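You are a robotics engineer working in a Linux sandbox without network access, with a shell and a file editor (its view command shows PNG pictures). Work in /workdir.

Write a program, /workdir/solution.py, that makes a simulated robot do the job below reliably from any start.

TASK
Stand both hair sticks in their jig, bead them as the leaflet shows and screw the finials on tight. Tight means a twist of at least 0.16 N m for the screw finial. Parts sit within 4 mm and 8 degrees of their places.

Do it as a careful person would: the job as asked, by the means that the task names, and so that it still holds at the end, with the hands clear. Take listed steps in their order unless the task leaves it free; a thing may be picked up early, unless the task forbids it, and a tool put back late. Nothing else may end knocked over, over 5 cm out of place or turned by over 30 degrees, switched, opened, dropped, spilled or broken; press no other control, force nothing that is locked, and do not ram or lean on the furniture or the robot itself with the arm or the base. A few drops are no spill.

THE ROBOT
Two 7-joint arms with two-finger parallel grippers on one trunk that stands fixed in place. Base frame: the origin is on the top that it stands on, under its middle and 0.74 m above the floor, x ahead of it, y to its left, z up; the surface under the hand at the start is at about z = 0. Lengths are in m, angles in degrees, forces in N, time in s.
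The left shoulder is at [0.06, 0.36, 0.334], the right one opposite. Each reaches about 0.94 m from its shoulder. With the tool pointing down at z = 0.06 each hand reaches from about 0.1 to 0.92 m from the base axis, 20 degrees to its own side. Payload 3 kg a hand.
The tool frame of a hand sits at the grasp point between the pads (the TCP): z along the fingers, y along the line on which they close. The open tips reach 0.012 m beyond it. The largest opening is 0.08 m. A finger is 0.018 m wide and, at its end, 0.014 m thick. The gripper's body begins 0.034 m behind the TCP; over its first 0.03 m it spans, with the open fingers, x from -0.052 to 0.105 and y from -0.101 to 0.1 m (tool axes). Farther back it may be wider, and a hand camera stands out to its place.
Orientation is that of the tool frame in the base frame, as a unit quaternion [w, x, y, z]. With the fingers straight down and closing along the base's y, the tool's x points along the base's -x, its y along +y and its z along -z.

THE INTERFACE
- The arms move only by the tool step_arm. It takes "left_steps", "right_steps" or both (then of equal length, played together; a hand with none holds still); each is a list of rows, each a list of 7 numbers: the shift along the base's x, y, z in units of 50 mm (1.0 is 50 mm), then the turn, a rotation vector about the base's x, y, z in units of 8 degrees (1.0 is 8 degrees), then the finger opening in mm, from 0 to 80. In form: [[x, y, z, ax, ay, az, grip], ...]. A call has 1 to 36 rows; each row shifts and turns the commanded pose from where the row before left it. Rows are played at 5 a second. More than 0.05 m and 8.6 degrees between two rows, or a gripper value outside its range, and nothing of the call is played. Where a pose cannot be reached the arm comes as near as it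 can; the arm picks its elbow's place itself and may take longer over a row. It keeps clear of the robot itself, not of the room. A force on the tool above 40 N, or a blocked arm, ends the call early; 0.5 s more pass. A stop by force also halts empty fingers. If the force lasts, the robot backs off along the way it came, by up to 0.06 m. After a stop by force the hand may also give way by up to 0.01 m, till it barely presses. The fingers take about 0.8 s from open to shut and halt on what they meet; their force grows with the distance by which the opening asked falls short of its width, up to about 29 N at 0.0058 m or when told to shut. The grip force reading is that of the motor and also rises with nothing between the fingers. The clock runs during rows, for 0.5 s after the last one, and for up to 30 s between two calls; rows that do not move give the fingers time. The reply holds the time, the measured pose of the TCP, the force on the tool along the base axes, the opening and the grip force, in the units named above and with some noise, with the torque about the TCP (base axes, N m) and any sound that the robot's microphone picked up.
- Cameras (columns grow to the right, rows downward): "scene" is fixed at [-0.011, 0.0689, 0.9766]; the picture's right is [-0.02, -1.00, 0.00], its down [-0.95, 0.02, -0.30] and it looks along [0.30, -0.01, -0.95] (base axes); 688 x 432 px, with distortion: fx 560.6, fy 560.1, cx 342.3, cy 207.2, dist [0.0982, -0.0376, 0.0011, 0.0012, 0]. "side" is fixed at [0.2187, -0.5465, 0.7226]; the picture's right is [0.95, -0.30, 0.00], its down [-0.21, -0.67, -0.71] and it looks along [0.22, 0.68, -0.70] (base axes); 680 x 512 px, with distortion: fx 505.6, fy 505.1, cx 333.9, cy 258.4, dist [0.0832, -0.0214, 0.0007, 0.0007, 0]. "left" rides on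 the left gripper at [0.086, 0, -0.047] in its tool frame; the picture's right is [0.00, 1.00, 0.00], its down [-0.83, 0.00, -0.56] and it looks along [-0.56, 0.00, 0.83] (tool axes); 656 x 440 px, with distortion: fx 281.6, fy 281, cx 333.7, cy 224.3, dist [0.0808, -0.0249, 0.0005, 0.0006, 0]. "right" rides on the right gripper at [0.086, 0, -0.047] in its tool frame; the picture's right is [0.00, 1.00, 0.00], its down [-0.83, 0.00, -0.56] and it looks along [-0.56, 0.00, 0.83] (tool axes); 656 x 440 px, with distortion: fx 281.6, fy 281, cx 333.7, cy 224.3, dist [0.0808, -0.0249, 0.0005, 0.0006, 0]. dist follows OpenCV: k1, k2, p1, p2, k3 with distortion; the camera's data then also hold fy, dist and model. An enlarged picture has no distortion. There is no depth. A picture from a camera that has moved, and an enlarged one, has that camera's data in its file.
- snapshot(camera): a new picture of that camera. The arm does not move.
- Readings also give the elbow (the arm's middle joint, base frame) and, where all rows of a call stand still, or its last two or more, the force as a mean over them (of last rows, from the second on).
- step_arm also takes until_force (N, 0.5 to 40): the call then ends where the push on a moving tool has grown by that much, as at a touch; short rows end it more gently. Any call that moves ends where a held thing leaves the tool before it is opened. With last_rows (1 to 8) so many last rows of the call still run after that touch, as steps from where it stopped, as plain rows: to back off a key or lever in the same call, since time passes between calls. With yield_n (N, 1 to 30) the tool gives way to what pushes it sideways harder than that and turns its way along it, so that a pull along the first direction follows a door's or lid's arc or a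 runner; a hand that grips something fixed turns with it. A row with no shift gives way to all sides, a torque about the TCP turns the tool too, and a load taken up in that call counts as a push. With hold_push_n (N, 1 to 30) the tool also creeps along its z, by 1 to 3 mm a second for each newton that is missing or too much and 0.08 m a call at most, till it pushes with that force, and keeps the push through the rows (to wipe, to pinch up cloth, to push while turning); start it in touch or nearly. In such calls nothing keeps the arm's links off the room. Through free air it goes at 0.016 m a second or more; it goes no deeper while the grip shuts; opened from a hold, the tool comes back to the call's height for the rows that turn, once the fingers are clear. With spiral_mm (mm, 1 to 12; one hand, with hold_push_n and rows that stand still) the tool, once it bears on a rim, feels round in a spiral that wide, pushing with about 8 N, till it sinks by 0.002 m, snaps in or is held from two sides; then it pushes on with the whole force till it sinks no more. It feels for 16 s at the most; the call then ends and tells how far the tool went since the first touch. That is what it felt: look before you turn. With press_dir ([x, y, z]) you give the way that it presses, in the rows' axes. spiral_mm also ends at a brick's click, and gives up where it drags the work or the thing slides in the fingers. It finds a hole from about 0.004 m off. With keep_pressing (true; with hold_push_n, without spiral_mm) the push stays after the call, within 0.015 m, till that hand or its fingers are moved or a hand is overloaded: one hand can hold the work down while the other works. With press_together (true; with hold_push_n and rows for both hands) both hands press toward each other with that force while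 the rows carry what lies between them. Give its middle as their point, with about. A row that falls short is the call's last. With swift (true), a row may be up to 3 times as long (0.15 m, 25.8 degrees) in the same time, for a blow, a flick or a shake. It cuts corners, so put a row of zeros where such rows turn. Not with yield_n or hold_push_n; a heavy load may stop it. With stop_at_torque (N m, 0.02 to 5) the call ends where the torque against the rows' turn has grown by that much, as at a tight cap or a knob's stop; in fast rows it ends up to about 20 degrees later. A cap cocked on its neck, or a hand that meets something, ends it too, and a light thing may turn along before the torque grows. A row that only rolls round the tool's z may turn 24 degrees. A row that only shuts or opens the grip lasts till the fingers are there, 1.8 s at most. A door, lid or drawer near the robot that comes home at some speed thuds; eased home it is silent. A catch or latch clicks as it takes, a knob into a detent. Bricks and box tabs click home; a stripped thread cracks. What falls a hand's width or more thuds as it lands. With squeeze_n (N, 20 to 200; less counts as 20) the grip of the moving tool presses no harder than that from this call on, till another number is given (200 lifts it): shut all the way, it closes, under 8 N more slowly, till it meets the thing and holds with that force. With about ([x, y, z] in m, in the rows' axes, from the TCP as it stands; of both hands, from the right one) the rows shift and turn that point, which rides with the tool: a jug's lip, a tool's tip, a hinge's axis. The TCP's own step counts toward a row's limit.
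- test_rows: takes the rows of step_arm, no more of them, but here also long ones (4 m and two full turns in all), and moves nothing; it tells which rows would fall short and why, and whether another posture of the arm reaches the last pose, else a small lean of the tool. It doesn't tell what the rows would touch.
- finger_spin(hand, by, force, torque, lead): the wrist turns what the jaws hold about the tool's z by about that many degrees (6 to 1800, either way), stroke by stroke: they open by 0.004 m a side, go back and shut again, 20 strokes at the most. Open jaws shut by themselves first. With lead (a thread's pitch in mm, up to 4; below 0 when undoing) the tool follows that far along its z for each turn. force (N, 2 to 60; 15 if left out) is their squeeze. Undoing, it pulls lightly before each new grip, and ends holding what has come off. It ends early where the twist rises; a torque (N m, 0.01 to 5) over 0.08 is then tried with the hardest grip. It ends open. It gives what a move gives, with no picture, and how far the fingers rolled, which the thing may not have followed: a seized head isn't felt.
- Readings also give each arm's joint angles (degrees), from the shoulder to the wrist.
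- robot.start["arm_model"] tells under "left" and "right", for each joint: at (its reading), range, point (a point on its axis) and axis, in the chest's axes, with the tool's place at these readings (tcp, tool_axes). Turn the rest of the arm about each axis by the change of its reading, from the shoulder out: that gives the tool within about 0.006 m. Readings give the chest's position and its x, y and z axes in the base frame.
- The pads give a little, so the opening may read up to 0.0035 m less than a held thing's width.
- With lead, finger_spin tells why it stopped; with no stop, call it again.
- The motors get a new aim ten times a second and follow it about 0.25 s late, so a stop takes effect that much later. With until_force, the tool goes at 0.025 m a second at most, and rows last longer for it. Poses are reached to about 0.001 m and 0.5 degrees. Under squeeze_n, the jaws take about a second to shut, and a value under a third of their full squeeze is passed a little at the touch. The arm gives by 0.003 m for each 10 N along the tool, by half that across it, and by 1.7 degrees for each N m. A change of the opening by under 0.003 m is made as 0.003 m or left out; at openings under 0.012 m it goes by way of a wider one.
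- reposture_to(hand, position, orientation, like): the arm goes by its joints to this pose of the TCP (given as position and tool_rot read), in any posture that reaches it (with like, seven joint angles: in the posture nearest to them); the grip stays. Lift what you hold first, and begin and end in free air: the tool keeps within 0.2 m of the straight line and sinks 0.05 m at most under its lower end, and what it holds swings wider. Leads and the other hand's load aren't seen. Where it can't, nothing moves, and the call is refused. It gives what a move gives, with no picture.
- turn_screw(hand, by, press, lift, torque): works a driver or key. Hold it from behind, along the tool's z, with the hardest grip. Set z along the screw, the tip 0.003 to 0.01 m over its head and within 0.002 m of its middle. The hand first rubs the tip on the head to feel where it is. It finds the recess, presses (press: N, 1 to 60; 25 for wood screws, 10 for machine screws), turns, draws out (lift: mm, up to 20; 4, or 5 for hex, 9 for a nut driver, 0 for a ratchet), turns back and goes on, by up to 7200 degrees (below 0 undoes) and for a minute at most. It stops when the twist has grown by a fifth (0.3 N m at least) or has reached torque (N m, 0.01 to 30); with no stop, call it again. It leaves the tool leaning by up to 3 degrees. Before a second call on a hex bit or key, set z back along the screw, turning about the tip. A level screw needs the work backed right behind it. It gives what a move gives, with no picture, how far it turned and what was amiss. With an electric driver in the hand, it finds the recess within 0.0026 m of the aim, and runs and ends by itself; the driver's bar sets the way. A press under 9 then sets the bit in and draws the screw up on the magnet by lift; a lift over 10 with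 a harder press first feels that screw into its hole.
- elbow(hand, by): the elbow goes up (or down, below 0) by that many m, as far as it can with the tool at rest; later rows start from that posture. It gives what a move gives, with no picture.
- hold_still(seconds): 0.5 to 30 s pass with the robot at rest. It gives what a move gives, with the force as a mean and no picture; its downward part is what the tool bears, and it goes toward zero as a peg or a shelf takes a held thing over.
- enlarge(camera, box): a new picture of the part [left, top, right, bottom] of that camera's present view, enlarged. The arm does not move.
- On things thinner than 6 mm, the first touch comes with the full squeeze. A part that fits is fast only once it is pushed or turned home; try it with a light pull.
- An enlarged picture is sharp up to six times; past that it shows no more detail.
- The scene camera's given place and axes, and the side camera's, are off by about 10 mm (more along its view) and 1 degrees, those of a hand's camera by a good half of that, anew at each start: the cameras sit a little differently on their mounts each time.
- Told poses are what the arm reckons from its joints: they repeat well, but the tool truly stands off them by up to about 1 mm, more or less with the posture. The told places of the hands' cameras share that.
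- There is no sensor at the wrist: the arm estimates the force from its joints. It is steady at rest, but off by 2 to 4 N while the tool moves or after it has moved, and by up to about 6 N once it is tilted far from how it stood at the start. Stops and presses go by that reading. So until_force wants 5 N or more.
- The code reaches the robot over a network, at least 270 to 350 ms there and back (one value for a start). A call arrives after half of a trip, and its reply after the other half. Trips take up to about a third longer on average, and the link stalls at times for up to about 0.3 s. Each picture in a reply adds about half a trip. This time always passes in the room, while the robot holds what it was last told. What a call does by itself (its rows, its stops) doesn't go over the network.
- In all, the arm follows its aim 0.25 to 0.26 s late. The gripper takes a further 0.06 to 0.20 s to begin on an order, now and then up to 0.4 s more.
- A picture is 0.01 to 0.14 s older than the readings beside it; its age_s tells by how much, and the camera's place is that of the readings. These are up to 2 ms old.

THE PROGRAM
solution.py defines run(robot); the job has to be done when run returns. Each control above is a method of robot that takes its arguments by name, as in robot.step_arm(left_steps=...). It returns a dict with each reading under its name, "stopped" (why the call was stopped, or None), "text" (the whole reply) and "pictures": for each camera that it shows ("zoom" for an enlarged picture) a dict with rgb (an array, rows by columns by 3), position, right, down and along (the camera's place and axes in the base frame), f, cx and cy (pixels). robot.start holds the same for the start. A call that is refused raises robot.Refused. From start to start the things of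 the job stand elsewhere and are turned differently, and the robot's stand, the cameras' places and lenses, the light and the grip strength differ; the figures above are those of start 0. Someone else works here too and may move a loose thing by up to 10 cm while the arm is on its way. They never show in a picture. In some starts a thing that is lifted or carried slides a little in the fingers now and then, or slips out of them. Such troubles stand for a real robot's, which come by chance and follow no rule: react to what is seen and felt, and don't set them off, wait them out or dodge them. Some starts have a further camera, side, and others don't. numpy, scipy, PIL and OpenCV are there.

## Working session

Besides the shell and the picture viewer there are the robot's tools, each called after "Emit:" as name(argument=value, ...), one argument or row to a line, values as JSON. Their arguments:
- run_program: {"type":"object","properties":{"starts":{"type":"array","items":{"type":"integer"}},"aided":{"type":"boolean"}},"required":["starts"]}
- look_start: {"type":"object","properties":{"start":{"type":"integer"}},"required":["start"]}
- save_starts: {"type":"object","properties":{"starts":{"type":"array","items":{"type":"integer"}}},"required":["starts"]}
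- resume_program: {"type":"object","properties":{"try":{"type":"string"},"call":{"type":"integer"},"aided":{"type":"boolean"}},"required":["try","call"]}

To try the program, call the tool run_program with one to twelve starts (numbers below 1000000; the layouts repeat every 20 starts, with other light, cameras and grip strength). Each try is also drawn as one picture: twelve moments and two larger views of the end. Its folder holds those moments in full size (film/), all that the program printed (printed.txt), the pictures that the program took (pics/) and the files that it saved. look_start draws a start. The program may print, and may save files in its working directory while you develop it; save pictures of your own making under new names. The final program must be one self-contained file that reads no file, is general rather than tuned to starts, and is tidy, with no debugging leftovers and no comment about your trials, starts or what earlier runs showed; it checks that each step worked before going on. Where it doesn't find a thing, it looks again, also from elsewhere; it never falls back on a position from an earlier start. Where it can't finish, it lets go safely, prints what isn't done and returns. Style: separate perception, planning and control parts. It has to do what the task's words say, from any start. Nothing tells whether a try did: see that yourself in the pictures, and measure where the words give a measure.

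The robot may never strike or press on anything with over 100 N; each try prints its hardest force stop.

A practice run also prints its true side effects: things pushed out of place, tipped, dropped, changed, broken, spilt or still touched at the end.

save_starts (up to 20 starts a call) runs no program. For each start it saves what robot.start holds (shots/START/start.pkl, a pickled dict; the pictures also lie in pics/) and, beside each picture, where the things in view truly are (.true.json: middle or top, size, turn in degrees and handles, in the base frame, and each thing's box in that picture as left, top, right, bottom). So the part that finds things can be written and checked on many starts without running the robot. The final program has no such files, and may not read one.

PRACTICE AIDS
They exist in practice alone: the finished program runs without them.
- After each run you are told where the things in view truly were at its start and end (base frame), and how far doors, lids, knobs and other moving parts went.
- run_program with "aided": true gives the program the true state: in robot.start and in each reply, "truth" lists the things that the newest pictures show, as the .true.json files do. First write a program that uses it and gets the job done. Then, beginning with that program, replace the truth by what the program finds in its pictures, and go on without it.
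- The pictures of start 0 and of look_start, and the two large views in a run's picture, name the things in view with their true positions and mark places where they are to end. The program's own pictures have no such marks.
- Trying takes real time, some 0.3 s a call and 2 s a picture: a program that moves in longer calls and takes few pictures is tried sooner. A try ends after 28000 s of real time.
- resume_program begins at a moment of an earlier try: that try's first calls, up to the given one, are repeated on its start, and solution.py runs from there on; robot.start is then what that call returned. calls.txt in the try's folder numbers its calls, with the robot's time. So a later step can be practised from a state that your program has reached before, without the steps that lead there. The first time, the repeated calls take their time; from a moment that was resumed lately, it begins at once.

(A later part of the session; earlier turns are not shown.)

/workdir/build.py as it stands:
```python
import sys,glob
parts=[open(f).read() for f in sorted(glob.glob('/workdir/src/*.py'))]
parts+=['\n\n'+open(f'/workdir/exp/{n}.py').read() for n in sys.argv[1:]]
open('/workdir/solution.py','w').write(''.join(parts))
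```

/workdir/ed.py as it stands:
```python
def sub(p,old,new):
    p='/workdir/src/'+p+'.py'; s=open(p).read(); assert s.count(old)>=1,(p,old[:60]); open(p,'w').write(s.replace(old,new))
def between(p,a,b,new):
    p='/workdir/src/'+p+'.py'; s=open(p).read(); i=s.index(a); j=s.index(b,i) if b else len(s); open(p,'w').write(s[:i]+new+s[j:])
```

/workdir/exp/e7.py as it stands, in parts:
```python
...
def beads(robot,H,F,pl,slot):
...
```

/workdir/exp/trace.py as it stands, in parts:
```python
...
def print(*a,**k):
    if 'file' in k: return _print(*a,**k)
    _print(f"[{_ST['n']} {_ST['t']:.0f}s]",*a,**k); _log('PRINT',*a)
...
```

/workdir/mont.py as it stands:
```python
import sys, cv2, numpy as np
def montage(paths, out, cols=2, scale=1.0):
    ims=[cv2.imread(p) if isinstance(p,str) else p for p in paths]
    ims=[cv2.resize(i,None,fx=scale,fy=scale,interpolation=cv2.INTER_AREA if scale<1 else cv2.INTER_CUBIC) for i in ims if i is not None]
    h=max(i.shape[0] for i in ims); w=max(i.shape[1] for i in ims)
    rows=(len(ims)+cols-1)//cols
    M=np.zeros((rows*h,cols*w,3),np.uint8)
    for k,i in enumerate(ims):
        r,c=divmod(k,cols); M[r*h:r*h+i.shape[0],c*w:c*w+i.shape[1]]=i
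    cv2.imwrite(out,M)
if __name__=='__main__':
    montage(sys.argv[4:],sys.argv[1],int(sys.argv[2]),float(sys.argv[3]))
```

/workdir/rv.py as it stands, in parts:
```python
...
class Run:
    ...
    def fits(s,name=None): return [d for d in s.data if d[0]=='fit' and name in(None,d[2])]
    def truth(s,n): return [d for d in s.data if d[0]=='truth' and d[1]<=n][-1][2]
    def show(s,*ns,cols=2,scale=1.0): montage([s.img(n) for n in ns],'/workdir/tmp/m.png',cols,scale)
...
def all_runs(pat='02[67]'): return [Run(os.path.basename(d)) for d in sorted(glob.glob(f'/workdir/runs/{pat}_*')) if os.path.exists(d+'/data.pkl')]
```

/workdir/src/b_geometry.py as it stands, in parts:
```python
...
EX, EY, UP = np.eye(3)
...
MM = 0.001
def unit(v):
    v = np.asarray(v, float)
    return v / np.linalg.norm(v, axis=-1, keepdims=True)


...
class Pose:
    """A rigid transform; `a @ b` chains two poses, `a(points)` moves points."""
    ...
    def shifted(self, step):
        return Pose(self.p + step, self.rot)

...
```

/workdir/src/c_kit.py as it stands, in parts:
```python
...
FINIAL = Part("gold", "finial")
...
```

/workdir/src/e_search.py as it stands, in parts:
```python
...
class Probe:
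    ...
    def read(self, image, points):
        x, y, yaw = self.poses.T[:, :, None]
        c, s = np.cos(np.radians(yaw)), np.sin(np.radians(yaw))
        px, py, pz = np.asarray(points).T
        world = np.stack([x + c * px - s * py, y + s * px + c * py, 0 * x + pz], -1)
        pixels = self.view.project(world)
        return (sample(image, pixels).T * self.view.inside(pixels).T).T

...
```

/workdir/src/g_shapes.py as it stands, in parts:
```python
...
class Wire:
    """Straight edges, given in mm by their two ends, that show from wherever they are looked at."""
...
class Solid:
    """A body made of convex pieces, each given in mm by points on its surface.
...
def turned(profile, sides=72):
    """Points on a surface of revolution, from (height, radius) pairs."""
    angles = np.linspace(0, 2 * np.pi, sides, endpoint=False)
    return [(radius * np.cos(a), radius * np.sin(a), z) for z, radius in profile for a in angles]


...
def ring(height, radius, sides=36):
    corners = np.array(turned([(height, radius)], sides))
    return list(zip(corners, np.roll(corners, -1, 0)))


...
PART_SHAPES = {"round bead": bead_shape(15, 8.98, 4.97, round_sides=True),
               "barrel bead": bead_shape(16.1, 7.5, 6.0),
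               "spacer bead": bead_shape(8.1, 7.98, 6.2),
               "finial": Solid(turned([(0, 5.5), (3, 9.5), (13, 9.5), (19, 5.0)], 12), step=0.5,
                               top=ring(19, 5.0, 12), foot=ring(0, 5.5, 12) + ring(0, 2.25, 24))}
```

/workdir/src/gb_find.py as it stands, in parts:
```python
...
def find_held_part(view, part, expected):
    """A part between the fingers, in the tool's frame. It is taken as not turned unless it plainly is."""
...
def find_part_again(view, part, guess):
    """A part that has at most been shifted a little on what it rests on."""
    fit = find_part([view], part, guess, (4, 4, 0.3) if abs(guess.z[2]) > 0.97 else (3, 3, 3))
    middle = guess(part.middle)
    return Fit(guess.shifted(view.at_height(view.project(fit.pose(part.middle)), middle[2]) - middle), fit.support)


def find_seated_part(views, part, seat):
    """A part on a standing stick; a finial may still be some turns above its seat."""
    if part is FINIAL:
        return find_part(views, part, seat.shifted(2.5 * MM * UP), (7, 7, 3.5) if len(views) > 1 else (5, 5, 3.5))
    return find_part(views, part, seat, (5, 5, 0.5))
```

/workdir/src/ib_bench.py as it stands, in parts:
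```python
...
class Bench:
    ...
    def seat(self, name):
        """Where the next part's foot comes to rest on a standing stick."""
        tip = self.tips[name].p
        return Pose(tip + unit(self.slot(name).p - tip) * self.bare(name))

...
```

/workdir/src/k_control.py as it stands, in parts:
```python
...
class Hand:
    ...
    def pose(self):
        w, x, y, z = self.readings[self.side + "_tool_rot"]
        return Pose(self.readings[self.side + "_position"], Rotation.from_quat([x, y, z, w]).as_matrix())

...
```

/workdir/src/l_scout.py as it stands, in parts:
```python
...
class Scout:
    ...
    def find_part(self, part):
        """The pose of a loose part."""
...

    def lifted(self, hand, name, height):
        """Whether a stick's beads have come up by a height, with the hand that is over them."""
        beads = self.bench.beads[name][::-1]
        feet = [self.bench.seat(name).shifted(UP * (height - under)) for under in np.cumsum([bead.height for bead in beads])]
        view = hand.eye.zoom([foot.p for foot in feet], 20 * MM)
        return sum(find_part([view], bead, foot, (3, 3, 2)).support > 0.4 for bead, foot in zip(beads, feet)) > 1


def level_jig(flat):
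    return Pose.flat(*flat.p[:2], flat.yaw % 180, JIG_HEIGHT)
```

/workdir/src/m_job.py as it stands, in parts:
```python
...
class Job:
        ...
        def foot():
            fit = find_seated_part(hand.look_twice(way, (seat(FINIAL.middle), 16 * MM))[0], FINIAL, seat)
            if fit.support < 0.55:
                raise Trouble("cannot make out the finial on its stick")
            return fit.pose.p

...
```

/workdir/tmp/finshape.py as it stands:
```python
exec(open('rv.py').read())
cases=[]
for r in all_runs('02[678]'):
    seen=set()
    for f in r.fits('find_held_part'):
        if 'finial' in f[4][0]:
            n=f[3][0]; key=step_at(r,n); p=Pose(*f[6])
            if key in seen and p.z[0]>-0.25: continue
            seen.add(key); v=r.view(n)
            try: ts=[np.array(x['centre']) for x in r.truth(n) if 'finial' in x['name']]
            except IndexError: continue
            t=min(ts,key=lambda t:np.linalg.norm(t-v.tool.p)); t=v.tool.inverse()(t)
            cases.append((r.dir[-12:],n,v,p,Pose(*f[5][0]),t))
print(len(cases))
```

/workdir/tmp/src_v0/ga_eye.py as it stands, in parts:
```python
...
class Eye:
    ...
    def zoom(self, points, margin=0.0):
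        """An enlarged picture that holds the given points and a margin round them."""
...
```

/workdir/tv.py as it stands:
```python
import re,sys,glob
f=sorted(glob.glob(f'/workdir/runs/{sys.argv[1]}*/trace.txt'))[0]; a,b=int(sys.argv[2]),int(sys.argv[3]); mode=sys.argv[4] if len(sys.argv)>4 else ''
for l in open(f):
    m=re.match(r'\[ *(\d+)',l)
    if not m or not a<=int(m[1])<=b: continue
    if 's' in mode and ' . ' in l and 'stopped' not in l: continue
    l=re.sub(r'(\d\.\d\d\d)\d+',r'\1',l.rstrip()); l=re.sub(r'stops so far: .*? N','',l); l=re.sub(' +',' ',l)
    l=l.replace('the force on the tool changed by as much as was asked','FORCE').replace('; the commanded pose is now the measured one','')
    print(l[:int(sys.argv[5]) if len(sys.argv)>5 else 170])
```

View /workdir/tmp/m.png

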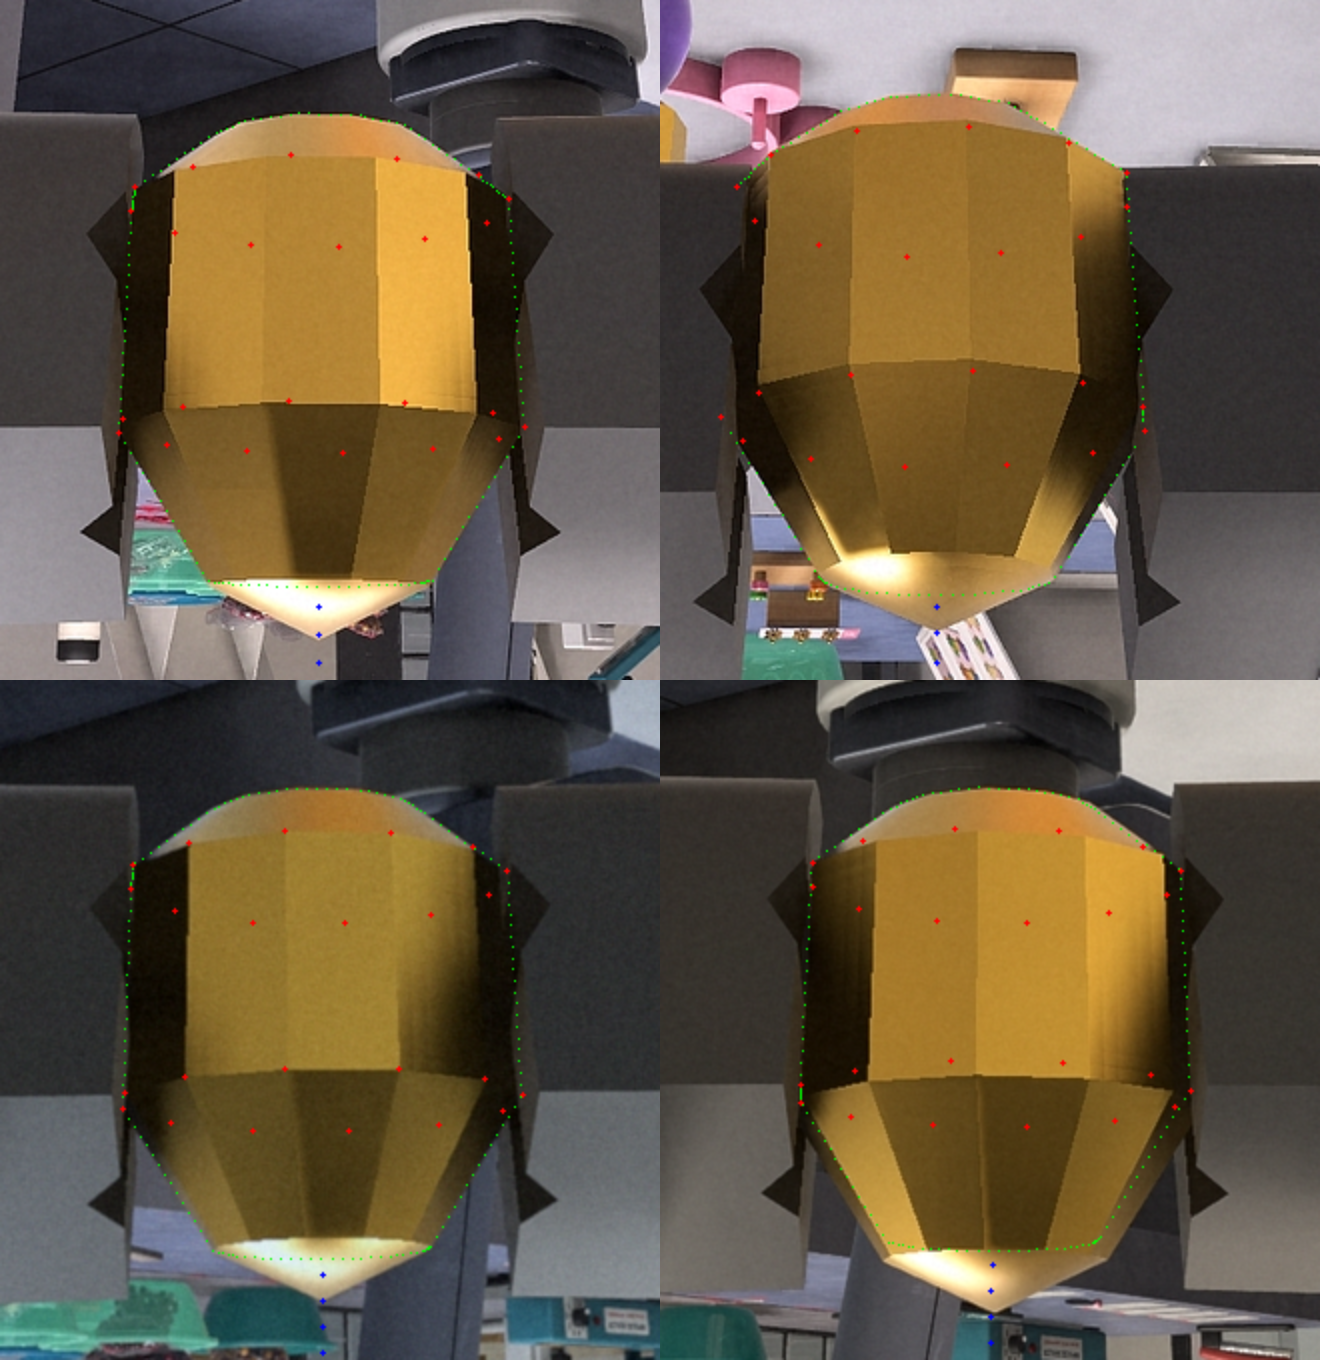

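```bash
cd /workdir && python3 - <<'E'
exec(open('/workdir/tmp/finshape.py').read())
def mk(apex,creases,verts=False):
    prof=[(0, 5.5), (3, 9.5), (13, 9.5), (19, 5.0)]+([(21,0)] if apex else [])
    s=Solid(turned(prof,12),step=0.5,top=ring(19,5.0,12),foot=ring(0,5.5,12)+ring(0,2.25,24))
    if creases:
        for (a,b),(c,d) in zip(ring(13,9.5,12),ring(3,9.5,12)):
            nrm=unit((a+b)*(1,1,0))
            s.faces.append((nrm,Wire([(a,b)]+([(a,c)] if verts else []))))
    return s
for name,s in (('old',mk(0,0)),('apex',mk(1,0)),('ring',mk(1,1)),('verts',mk(1,1,1))):
    PART_SHAPES['finial']=s; es=[]; sup=[]
    for c in cases:
        f=find_held_part(c[2],FINIAL,c[4]); es.append((f.pose(UP*.01)-c[5])*1000); sup.append(f.support)
    es=np.array(es); sup=np.array(sup); ok=np.linalg.norm(es,axis=1)<6
    print(name,'mean',np.round(es[ok].mean(0),2),'sd',np.round(es[ok].std(0),2),'sup',np.round(np.percentile(sup,[0,10,50]),2),'n',ok.sum())
    print('  ',[(c[0][-3:],c[1],np.round(e,1).tolist(),round(s_,2)) for c,e,s_ in zip(cases,es,sup) if abs(e[0])>1.4 or s_<0.6])
E
```

```text
73
old mean [-0.12  0.01 -0.76] sd [0.91 0.52 0.93] sup [0.   0.66 0.78] n 72
   [('t66', 526, [1.4, -1.4, -1.4], np.float64(0.87)), ('t83', 523, [-2.1, -1.1, 3.6], np.float64(0.0)), ('t88', 555, [0.4, 0.8, 0.3], np.float64(0.57)), ('t88', 610, [-7.1, 1.1, 2.2], np.float64(0.41)), ('106', 382, [-2.9, 0.2, 1.0], np.float64(0.67)), ('106', 391, [-2.0, 0.2, 0.5], np.float64(0.66)), ('106', 400, [-2.6, -0.2, 1.1], np.float64(0.66)), ('106', 409, [-2.4, -0.1, 1.4], np.float64(0.65)), ('106', 418, [-3.0, -0.2, 1.5], np.float64(0.59)), ('106', 427, [-1.6, 0.6, 0.7], np.float64(0.64))]
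apex mean [ 0.18  0.04 -0.97] sd [0.63 0.54 0.74] sup [0.   0.71 0.81] n 73
   [('t66', 526, [1.4, -1.4, -1.4], np.float64(0.87)), ('t83', 523, [-2.1, -1.1, 3.6], np.float64(0.0)), ('t88', 555, [0.4, 0.8, 0.3], np.float64(0.57)), ('t88', 610, [2.0, 1.3, -1.1], np.float64(0.35))]
ring mean [ 0.17  0.03 -0.97] sd [0.57 0.53 0.71] sup [0.45 0.71 0.81] n 73
   [('t83', 523, [-0.4, -1.0, 2.8], np.float64(0.45)), ('t88', 555, [-1.6, 0.8, 1.2], np.float64(0.57))]
verts mean [ 0.26  0.05 -1.06] sd [0.56 0.52 0.52] sup [0.34 0.74 0.82] n 72
   [('t83', 523, [-6.9, -1.9, 4.1], np.float64(0.41)), ('t88', 610, [1.9, 1.4, -1.0], np.float64(0.34)), ('t98', 317, [1.4, 0.2, -1.1], np.float64(0.85))]
```

```bash
cd /workdir && python3 - <<'E'
exec(open('ed.py').read())
sub('g_shapes','(13, 9.5), (19, 5.0)], 12)','(13, 9.5), (19, 5.0), (21, 0.0)], 12)')
between('l_scout','    def lifted(self','def level_jig','''    def lifted(self, hand, name, height):
        """Whether a stick's top bead has come up by a height with the hand over it, rather than plainly stayed."""
        bead = self.bench.beads[name][-1]
        feet = [self.bench.seat(name).shifted(UP * (rise - bead.height)) for rise in (0, height)]
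        view = hand.eye.zoom([foot.p for foot in feet], 25 * MM)
        stayed, risen = (find_part([view], bead, foot, (3, 3, 2)).support for foot in feet)
        return stayed < max(risen, 0.4)


''')
E
tail -22 src/l_scout.py; python3 build.py trace; cat dev.py; python3 - <<'E'
exec(open('/workdir/rv.py').read())
out={}
for r in all_runs('028'):
    for f in r.fits():
        if f[4] and 'finial' in f[4][0] and f[2] in ('find_part_again','find_seated_part'):
            vs=[r.view(n) for n in f[3]]; g=Pose(*f[5][0])
            new=find_part_again(vs[0],FINIAL,g) if f[2]=='find_part_again' else find_seated_part(vs,FINIAL,g)
            out.setdefault(f[2],[]).append((f[7],new.support,*(1000*(new.pose.p-f[6][0]))))
for k,v in out.items():
    v=np.array(v); v=v[v[:,0]>0.5]; print(k,len(v),'old',np.round(np.percentile(v[:,0],[0,10,50]),2),'new',np.round(np.percentile(v[:,1],[0,10,50]),2),'shift max',np.round(abs(v[:,2:]).max(0),2),'mean',np.round(v[:,2:].mean(0),2))
E
```

```text
    def bears(self, name, part, look=None):
        """Whether a part sits next above a stick's beads; `look` gives views of some points."""
        seat = self.bench.seat(name)
        if find_seated_part((look or self.study)(seat(part.middle)[None]), part, seat).support < 0.55:
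            return False
        if part is FINIAL:
            self.bench.reserve(name, 0.018)
        else:
            self.bench.beads[name].append(part)
        return True

    def lifted(self, hand, name, height):
        """Whether a stick's top bead has come up by a height with the hand over it, rather than plainly stayed."""
        bead = self.bench.beads[name][-1]
        feet = [self.bench.seat(name).shifted(UP * (rise - bead.height)) for rise in (0, height)]
        view = hand.eye.zoom([foot.p for foot in feet], 25 * MM)
        stayed, risen = (find_part([view], bead, foot, (3, 3, 2)).support for foot in feet)
        return stayed < max(risen, 0.4)


def level_jig(flat):
    return Pose.flat(*flat.p[:2], flat.yaw % 180, JIG_HEIGHT)
import glob, os, pickle, cv2, numpy as np
_ns=globals()
for f in sorted(glob.glob('/workdir/src/*.py')):
    exec(compile(open(f).read(),f,'exec'),_ns)
from mont import montage
def bgr(rgb): return cv2.cvtColor(np.ascontiguousarray(rgb),cv2.COLOR_RGB2BGR)
def load_start(s): return pickle.load(open(f'/workdir/shots/{s}/start.pkl','rb'))
np.set_printoptions(precision=4,suppress=True,linewidth=160)
import json
def truth(s):
    T={}
    for f in glob.glob(f'/workdir/shots/{s}/pics/*.true.json'):
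        for t in json.load(open(f))['things']: T[(t['name'],tuple(t['centre']))]=t
    return list(T.values())
def true_layout(s):
    T=truth(s); out={}
    st=[t for t in T if t['name']=='hair stick']
    yaw=st[0]['yaw']-90; c=np.mean([t['centre'] for t in st],0)
    out['rest']=Pose.flat(c[0],c[1],yaw)@Pose((-0.0165,0,0))
    f=[t for t in T if t['name']=='screw finial']; b=[t for t in T if t['name']=='barrel bead']
    yaw=b[0]['yaw']; P=[t['centre'] for t in T if t['name']=='round bead']
    c=np.mean(P,0)+turn(UP,yaw)@np.array([0.0125,0,0]); out['board']=Pose.flat(c[0],c[1],yaw)
    l=[t for t in T if t['name']=='leaflet'][0]; out['leaflet']=Pose.flat(l['centre'][0],l['centre'][1],l['yaw'])@Pose((0,-.0965,0))
    return out
find_part_again 30 old [0.88 0.89 0.96] new [0.88 0.9  0.96] shift max [0.01 0.   0.  ] mean [ 0. -0.  0.]
find_seated_part 68 old [0.61 0.72 0.94] new [0.61 0.72 0.94] shift max [0.02 0.   0.01] mean [-0.  0. -0.]
```

```bash
cd /workdir && cat runs/028_start104/printed.txt; python3 tv.py 028_start104 215 330 s 190
```

```text
[226 383s] Trouble at 'thread a white barrel bead on the left stick': the left hand is empty
[261 442s] Trouble at 'thread a white barrel bead on the left stick': the left fingers shut on something else
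[295 502s] Trouble at 'thread a white barrel bead on the left stick': the white barrel bead is no longer where it was
[423 718s] lifted right True
[530 990s] The right finial took a twist of 0.21 N m.
[549 1029s] lifted left False
[637 1247s] The left finial took a twist of 0.20 N m.
[640 1257s] Both hair sticks are done.
real 2016s cpu 92s
[218 368.4] find_seated_part white barrel bead [218] sup 0.90 p (285.5 -11.4 158.1) z [ 0. -0. 1.] yaw 0.0 0.0s
[218 368.4] ===== thread a white barrel bead on the left stick
[218 368.4] to_take_part white barrel bead way left cost 2.14 n 2 p (190.3 -179.4 67.4) z [ 0. 0. -1.] j [ 54. 29. 21. 125. -21. 29. -149.]; (190.3 -179.4 20.4) yaw -0.0 0.5s
[222 374.1] find_part_again white barrel bead [222] sup 0.95 p (189.7 -177.6 20.4) z [ 0. -0. 1.] yaw -0.0 0.0s
[225 381.3] to_thread left way left cost 1.83 n 4 p (297.5 90.5 232.3) z [ 0. 0. -1.] j [ 47. -25. 2. 160. 1. 45. -162.] 0.2s
[226 383.0] . l repo _sor2/set_on_rod (212.5 -173.6 147.3) g0.0 F [1.3, 2.2, 0.7] Mz -0.13 gf 19.9 j [50, 18, 24, 128, -17, 34, -151] heard: thud stopped (left hand): the held thing left the
[226 383.0] PRINT Trouble at 'thread a white barrel bead on the left stick': the left hand is empty
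[228 388.9] to_look way right cost 0.20 n 2 p (298.7 3.0 287.0) z [ 0.05 0.09 -0.99] j [ 56. -19. 0. 148. 1. 46. -4.] 0.5s
[234 396.8] find_seated_part white barrel bead [232, 234] sup 0.11 p (280.4 72.4 149.0) z [-0. 0. 1.] yaw -0.0 0.1s
[234 396.8] to_look way left cost 0.63 n 2 p (168.0 -117.3 182.0) z [ 0. 0.11 -0.99] j [ 75. 6. 2. 134. -2. 46. -11.] 0.5s
[240 407.3] search board [240] 0.968; (208.0 -163.0 0.0) yaw 127.0 0.2s
[243 410.6] board ['gold finial', 'gold spacer bead', 'red round bead', 'gold finial', 'purple round bead']
[243 410.6] to_look way left cost 0.04 n 2 p (173.6 -127.6 232.2) z [ 0. 0.21 -0.98] j [ 75. 6. 3. 125. -3. 61. -10.] 0.5s
[247 415.9] find_stray_part white barrel bead [247] sup 1.00 p (210.4 -121.0 21.2) z [ 0.557 0.829 -0.05 ] yaw 156.6 0.7s
[247 415.9] to_look way left cost 0.09 n 2 p (196.6 -164.6 148.5) z [-0.11 0. -0.99] j [ 71. 16. 4. 128. 8. 39. 68.] 0.5s
[253 426.4] find_stray_part white barrel bead [251, 253] sup 0.98 p (211.0 -120.8 21.0) z [ 0.564 0.822 -0.074] yaw 161.2 1.1s
[253 426.4] to_take_part white barrel bead None 0.1s
[253 426.4] to_fetch_part white barrel bead way left cost 1.34 n 2 p (215.9 -114.2 59.5) z [ 0. 0. -1.] j [100. 25. -24. 136. 26. 24. 59.] 1.3s
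[257 434.2] find_part_again white barrel bead [257] sup 0.98 p (211.5 -120.5 20.1) z [ 0.564 0.822 -0.074] yaw 161.2 0.1s
[259 438.8] . l step take/set_grip (215.6 -114.0 24.9) g23.1 F [2.2, -0.3, 0.9] Mz 0.15 gf 0.1 stopped in row 1 (left hand): the force on the tool passed its limit at 40 N (the readings are 
[261 442.4] PRINT Trouble at 'thread a white barrel bead on the left stick': the left fingers shut on something else
[266 453.3] to_look way right cost 0.20 n 2 p (298.7 3.0 287.0) z [ 0.05 0.09 -0.99] j [ 56. -19. 0. 148. 1. 46. -4.] 0.5s
[272 461.2] find_seated_part white barrel bead [270, 272] sup 0.12 p (281.2 74.2 148.8) z [ 0. -0. 1.] yaw -0.0 0.1s
[272 461.2] to_look way left cost 0.63 n 2 p (168.0 -116.3 182.0) z [ 0. 0.11 -0.99] j [ 75. 6. 3. 134. -2. 46. -11.] 0.4s
[278 472.2] search board [278] 0.992; (210.0 -164.0 0.0) yaw -51.0 0.2s
[281 475.4] board ['purple round bead', 'gold finial', 'red round bead', 'gold spacer bead', 'gold finial']
[281 475.4] to_look way left cost 0.04 n 2 p (173.6 -127.6 232.2) z [ 0. 0.21 -0.98] j [ 75. 6. 3. 125. -3. 61. -10.] 0.5s
[285 480.4] find_stray_part white barrel bead [285] sup 0.99 p (210.4 -120.9 22.0) z [ 0.575 0.815 -0.075] yaw 160.3 0.6s
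[285 480.4] to_look way left cost 0.11 n 2 p (196.8 -164.8 148.5) z [-0.11 0. -0.99] j [ 62. 16. 13. 128. 4. 39. 71.] 0.6s
[291 490.7] find_stray_part white barrel bead [289, 291] sup 0.98 p (211.0 -121.0 21.0) z [ 0.577 0.813 -0.076] yaw 160.7 1.2s
[291 490.7] to_take_part white barrel bead None 0.1s
[291 490.7] to_fetch_part white barrel bead way left cost 1.48 n 2 p (216.0 -114.5 59.5) z [ 0. 0. -1.] j [ 100. 25. -25. 135. 26. 24. -122.] 1.6s
[295 501.8] find_part_again white barrel bead [295] sup 0.08 p (209.6 -125.1 20.2) z [ 0.577 0.813 -0.076] yaw 160.7 0.1s
[295 501.8] PRINT Trouble at 'thread a white barrel bead on the left stick': the white barrel bead is no longer where it was
[299 511.8] to_look way right cost 0.20 n 2 p (298.7 3.0 287.0) z [ 0.05 0.09 -0.99] j [ 56. -19. 0. 148. 1. 46. -4.] 0.6s
[305 519.8] find_seated_part white barrel bead [303, 305] sup 0.12 p (281.2 74.3 148.6) z [ 0. -0. 1.] yaw -0.0 0.1s
[305 519.8] to_look way left cost 0.63 n 2 p (170.0 -117.3 182.0) z [ 0. 0.11 -0.99] j [ 77. 6. 0. 134. -2. 46. -11.] 0.4s
[311 530.3] search board [311] 0.991; (210.0 -165.0 0.0) yaw 129.0 0.2s
[314 533.5] board ['gold finial', 'gold spacer bead', 'red round bead', 'gold finial', 'purple round bead']
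[314 533.5] to_look way left cost 0.04 n 2 p (173.6 -127.6 232.2) z [ 0. 0.21 -0.98] j [ 74. 6. 4. 125. -3. 61. -10.] 0.5s
[318 538.4] find_stray_part white barrel bead [318] sup 0.99 p (161.8 -188.9 20.5) z [0.564 0.823 0.071] yaw 130.8 0.6s
[318 538.4] to_look way left cost 1.12 n 2 p (132.2 -142.0 148.5) z [ 0.05 0.09 -0.99] j [ 36. 18. 47. 131. -24. 44. -20.] 0.5s
[323 546.9] find_stray_part white barrel bead [321, 323] sup 0.95 p (161.6 -189.0 19.4) z [0.567 0.82 0.073] yaw 129.6 1.2s
[323 546.9] to_take_part white barrel bead way left cost 1.30 n 2 p (166.0 -182.6 59.5) z [ 0. 0. -1.] j [ 58. 30. 20. 125. -21. 28. -31.]; (161.5 -189.2 18.9) yaw 129.6 0.5s
[326 552.0] find_part_again white barrel bead [326] sup 0.97 p (161.1 -189.7 18.9) z [0.567 0.82 0.073] yaw 129.6 0.1s
[329 559.4] to_thread left way left cost 0.64 n 4 p (342.9 92.2 232.7) z [-0.7 -0.71 -0.08] j [ 8. 13. 6. 138. 60. 99. 25.] 0.2s
```

```bash
cd /workdir && python3 tv.py 028_start104 254 264 x 330; python3 - <<'E'
exec(open('/workdir/rv.py').read())
r=Run('028_start104'); r.show(251,257,295,289,cols=2)
for n in (253,257,261,291,295): print(n,[(t['centre'],t['yaw'],t['tilt']) for t in r.truth(n) if 'barrel' in t['name'] and t['centre'][2]<0.05])
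E
cat src/ib_bench.py; sed -n 1,140p src/j_ways.py
```

```text
[254 431.1] . l step open_to/set_grip (196.5 -64.6 148.3) g30.0 F [0.7, 1.5, -0.3] Mz 0.02 gf 0.1
[255 433.1] . l repo take_part/grasp_part (216.4 -114.3 59.6) g30.0 F [2.0, 0.0, 1.1] Mz 0.05 gf 0.1 j [97, 24, -22, 136, 24, 23, 60]
[256 434.2] . l step take_part/grasp_part (216.1 -114.2 59.7) g30.0 F [1.9, 0.1, 1.0] Mz 0.06 gf 0.1
[257 434.2] find_part_again white barrel bead [257] sup 0.98 p (211.5 -120.5 20.1) z [ 0.564 0.822 -0.074] yaw 161.2 0.1s
[258 437.6] . l step grasp_part/descend (215.9 -114.2 24.9) g30.0 F [3.3, 0.3, 0.7] Mz 0.27 gf 0.2
[259 438.8] . l step take/set_grip (215.6 -114.0 24.9) g23.1 F [2.2, -0.3, 0.9] Mz 0.15 gf 0.1 stopped in row 1 (left hand): the force on the tool passed its limit at 40 N (the readings are from after the stop)
[260 440.7] . l step take/set_grip (215.7 -114.0 24.9) g18.6 F [2.2, -0.2, 0.8] Mz 0.13 gf 26.2 
[261 442.4] . l step grasp_part/take (215.7 -114.0 25.0) g18.6 F [2.2, -0.3, 0.8] Mz 0.14 gf 26.0 
[261 442.4] PRINT Trouble at 'thread a white barrel bead on the left stick': the left fingers shut on something else
[262 444.0] . l step open_to/set_grip (215.7 -114.0 24.9) g29.4 F [2.3, -0.4, 0.9] Mz 0.13 gf 0.0 
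[263 446.7] . l step back_off/withdraw (216.0 -113.5 109.7) g29.4 F [0.1, 2.3, 1.4] Mz -0.08 gf 0.1 
[264 448.9] . l repo park/park (221.7 -90.5 408.3) g29.4 F [2.1, 3.5, -0.2] Mz 0.03 gf 0.0 j [69, -18, -3, 129, 14, 63, 38] 
253 [([0.215, -0.113, 0.019], 156.0, 94)]
257 [([0.215, -0.113, 0.019], 156.0, 94)]
261 [([0.215, -0.113, 0.019], 158.0, 95)]
291 [([0.215, -0.114, 0.019], 155.0, 94)]
295 [([0.167, -0.181, 0.019], 135.0, 86)]


# ======================================================================================
# Planning: what is known of the bench
# ======================================================================================

class Bench:
    """The places of the kit's things. It keeps the planner's room in step with them."""

    def __init__(self, room):
        self.room = room
        self.places = {}
        self.sticks = []
        self.parts = []
        self.drops = []
        self.tips = {}
        self.beads = {name: [] for name in SLOTS}
        room.put_box("unseen", Pose(), (0.2, -2, 0), (2, 2, 0.29))

    def place(self, name, pose):
        self.places[name] = pose
        if name == "jig":
            x, y = pose.p[:2]
            self.room.put_box(name, pose, (-0.077, -0.03, -JIG_HEIGHT), (0.077, 0.03, 1 * MM))
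            self.room.put_box("left wall", Pose(), (-2, y + 0.54, 0), (2, 3, 2))
            self.room.put_box("back wall", Pose(), (x + 0.44, -3, 0), (3, 3, 2))
            self.room.put_box("next kit", Pose(), (-2, -2, 0), (2, y - 0.4, 0.06))
            self.room.put_easel("next leaflet", Pose.flat(x + 0.17, y - 0.9, -90), 0.9)
        elif name == "leaflet":
            self.room.put_easel(name, pose @ Pose(-5 * MM * EY), LEAFLET_WIDTH + 0.02)
            self.room.solids.pop("unseen", None)
        elif name == "board":
            self.room.put_box(name, pose, (-0.075, -0.095, 0), (0.075, 0.095, 0.041))
        elif name == "rest":
            self.room.put_box(name, pose, (-0.075, -0.05, 0), (0.075, 0.05, 0.028))

    def lay_stick(self, stick):
        """Enters a lying stick, in the place of any that was known to lie there."""
        self.sticks = [other for other in self.sticks
                       if np.any(abs(stick.inverse()(other(STICK_MIDDLE)) - STICK_MIDDLE) > (0.008, 0.008, 0.1))] + [stick]

    def forget_part(self, middle):
        self.parts = [(part, pose) for part, pose in self.parts if np.linalg.norm(pose(part.middle) - middle) > 5 * MM]
        self.drops = [drop for drop in self.drops if np.linalg.norm(drop - middle) > 15 * MM]

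    def set_tip(self, name, point):
        """Enters where a standing stick's tip leans to; its height is known."""
        self.tips[name] = Pose((*point[:2], JIG_HEIGHT - SLOT_DEPTH + STICK_LENGTH))

    def slot(self, name):
        return self.places["jig"] @ SLOTS[name]

    def reserve(self, name, height=0.0):
        """Keeps the arms off a slot's stick, and off what reaches so far over its tip."""
        top = STICK_LENGTH - SLOT_DEPTH + height
        self.room.put_box(name + " stick", self.slot(name), (-0.006, -0.006, 0), (0.006, 0.006, top))

    def vacate(self, name):
        self.room.solids.pop(name + " stick", None)

    def seat(self, name):
        """Where the next part's foot comes to rest on a standing stick."""
        tip = self.tips[name].p
        return Pose(tip + unit(self.slot(name).p - tip) * self.bare(name))

    def bare(self, name):
        """The length of a stick's rod that is still without beads."""
        return STICK_LENGTH - COLLAR_TOP - sum(part.height for part in self.beads[name])

    def details(self, taken):
        """The room as the fingers meet it, without the thing at the pose that is to be taken."""
        room = self.room.without("board", "rest")
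        board, rest = self.places.get("board"), self.places.get("rest")
        if board:
            room.put_box("board", board, (-0.075, -0.095, 0), (0.075, 0.095, BOARD_HEIGHT))
            for k, peg in enumerate(board(PEGS)):
                if np.linalg.norm(peg - taken.p) > 5 * MM:
                    room.put_box(f"peg {k}", Pose(peg * (1, 1, 0)), (-0.004, -0.004, 0), (0.004, 0.004, PIN_HEIGHT))
        if rest:
            room.put_box("rest", rest, (-0.075, -0.05, 0), (0.075, 0.05, REST_HEIGHT))
            for x in RAILS:
                room.put_box(f"rail {x}", rest, (x - RAIL_WIDTH / 2, -0.05, 0), (x + RAIL_WIDTH / 2, 0.05, RAIL_HEIGHT))
        for k, (part, pose) in enumerate(self.parts):
            if pose is not taken:
                half = part.width / 2
                room.put_box(f"part {k}", pose, (-half, -half, 0), (half, half, part.height))
        for k, stick in enumerate(self.sticks):
            if stick.gap(taken)[0] > 5 * MM:
                room.put_box(f"stick {k}", stick, (-0.005, -0.005, 0), (0.005, 0.005, STICK_LENGTH))
        return room

    def ground(self, points):
        """The height of the flat top under each point."""
        heights = np.zeros(len(points))
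        for name, (length, width, height) in FLAT_TOPS.items():
            if name in self.places:
                local = self.places[name].inverse()(points)[:, :2]
                heights[np.all(abs(local) < (length / 2, width / 2), 1)] = height
        return heights

    def resting_spots(self, near):
        """Points round another at which the middle of a stray part may be."""
        spots = area_points(0.5, 0.5, 7 * MM, 3 * MM) + near * (1, 1, 0)
        return spots + np.outer(self.ground(spots), UP)

    def in_sight(self, point, eye):
        room = self.room.without("board", "rest", "next kit")
        return room.distance(np.linspace(point, eye, 100)).min() > 2 * MM

    def free_space(self, points):
        """How far points on the table are from all that is known to be there."""
        room = self.details(Pose(UP)).without("table")
        for k, drop in enumerate(self.drops):
            room.put_box(f"drop {k}", Pose(drop), (-0.01, -0.01, -0.01), (0.01, 0.01, 0.01))
        return np.minimum(room.distance(points + 5 * MM * UP), cdist(points, ARM_FEET).min(1) - 0.11)


# ======================================================================================
# Planning: ways to look at things, to take them and to put them in place
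# ======================================================================================

LEANS, CRAMPED_LEANS = (0, 12, 20, 28), (-8, -14, -18, -21)
OPEN, STICK_OPEN = 30, 24
ORBIT_STEP, STARTED = 30, 5 * MM


@dataclass(frozen=True)
class StickGrasp:
    """Where a stick is held, how far the hand leans over its rod and rolls round it, and what speaks against that."""
    along: float
    lean: float
    roll: float
    cost: float

    @property
    def on_rod(self):
        return self.along > COLLAR_TOP


def stick_grasps(*places):
    return [StickGrasp(along * MM, lean, roll, cost + abs(roll) / 15)
            for along, lean, cost in places for roll in ((0, -14, 14) if along * MM > COLLAR_TOP else (0,))]


STANDING_GRASPS = stick_grasps((135, 30, 0.0), (165, 30, 0.2), (135, 15, 0.2), (165, 15, 0.3), (165, 0, 0.2), (76, 30, 0.0))
FETCHING_GRASPS = stick_grasps((76, 0, 0.0), (76, 15, 0.1), (45, 0, 0.3), (45, 15, 0.4), (135, 0, 1.0), (135, 15, 1.0))


@dataclass
class Way:
    """Poses for one hand to follow, with its posture at the first and what speaks against it all."""
    side: str
    poses: list
    joints: np.ndarray
    cost: float


def cheapest(ways):
    return min((way for way in ways if way and way.cost < BARRED), key=lambda way: way.cost, default=None)


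def first_cheap(ways, cost):
    """The first way that costs less than so much, or else the cheapest."""
    best = None
    for way in ways:
        best = cheapest([best, way])
        if best and best.cost < cost:
            break
    return best


def finger_points(opening):
    """Points all over the two fingers, in the tool's frame."""
    profile = [(0, 11.5), (6, 11.2), (-6, 11.2), *itertools.product((-9, 0, 9), (8, 2, -4))]
    pad = [(x, y, z) for x, z in profile for y in np.linspace(0, 14, 4)]
    stem = itertools.product((-10, 0, 10), (8, 16, 24), (-14, -24))
    points = np.array([*pad, *stem]) + (0, opening / 2, 0)
    return np.r_[points, points * (1, -1, 1)] * MM


def with_room(tool, details, back, depths, opening):
    """The tool drawn back by the least of the depths at which its open fingers touch nothing."""
    for depth in depths:
        pose = tool.shifted(back * depth * MM)
        if details.distance(pose(finger_points(opening))).min() > 1 * MM:
            return pose
    return None


def viewpoint(point, distance, heading, elevation):
    """The tool's pose whose camera looks down at a point; past 90 degrees the hand is upside down."""
    tool = tool_pose(ORIGIN, heading, 55.8 - elevation)
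    camera = tool @ TOLD_MOUNT
    return tool.shifted(point - distance * camera.z - camera.p)


def side_by_side(tool, apart):
    return [tool.shifted(side * apart / 2 * tool.y) for side in (-1, 1)]


def peeking(tool, tip):
    """Two places over a rod's tip from which the camera sees it past the fingers."""
    tool = tool.shifted(UP * 0.025)
    x, _, z = tool.inverse()(tip)
    return side_by_side(tool.shifted(-max(0.034 - 0.77 * x - z, 0) * tool.z), 0.05)


def stick_grasp(stick, grasp, details):
    """The tool's pose that takes a lying stick with the camera over its blade, or None."""
    across = unit(np.cross(UP, stick.z))
    level = Pose(stick(UP * grasp.along), np.array([stick.z, across, np.cross(stick.z, across)]).T)
    tool = level @ Pose(rot=turn(EX, grasp.roll)) @ tool_pose(ORIGIN, 0, -grasp.lean)
    depths = (7, 8, 9) if grasp.lean == 15 or (grasp.lean == 0 and not grasp.on_rod) else (2.5, 6.5, 7.5, 8.5, 9.5, 10.2)
    return with_room(tool, details, -tool.z, depths, STICK_OPEN)


def part_grasps(part, pose, headings, lean, details):
    """The tool's poses that take a part by its sides."""
    depths = np.arange({"spacer bead": 6, "finial": 3}.get(part.kind, 4), 10.1, 0.5)
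    tools = [with_room(tool_pose(pose(part.middle), heading, -lean), details, UP, depths, OPEN) for heading in headings]
    return [tool for tool in tools if tool]


def orbit(tool, centre, degrees, step=15.0):
    """The poses of a tool that turns clockwise about the vertical through a point."""
    angles = np.linspace(0, degrees, int(np.ceil(abs(degrees) / step - 1e-6)) + 1)
    return [tool.turned(turn(UP, -angle), centre) for angle in angles]


class Ways:
    """Plans ways for the hands, from the newest readings and what is known of the bench."""

    def __init__(self, planner, bench, readings):
        self.planner, self.bench, self.readings = planner, bench, readings

    def joints(self, side):
        return np.array(self.readings[side + "_joint angles"], float)

    def rate(self, side, options, extra=0.0, other_joints=Planner.RESTING):
        if not len(options):
            return []
        choices = self.planner.rate(side, options, self.joints(side), other_joints)
        return [Way(side, poses, choice.joints, choice.cost + more)
                for poses, choice, more in zip(options, choices, np.broadcast_to(extra, len(options)))]

    def best(self, side, options, extra=0.0):
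        return cheapest(self.rate(side, options, extra))

    def change(self, side):
        """What it costs to park the other arm first."""
        return 0.4 * (abs(self.joints(OTHER[side]) - Planner.RESTING).max() > 8)

    def to_look(self, point, distance, elevations, apart=0.08, headings=HEADINGS):
        """Two places side by side, from which either hand sees a point."""
        ways = []
```

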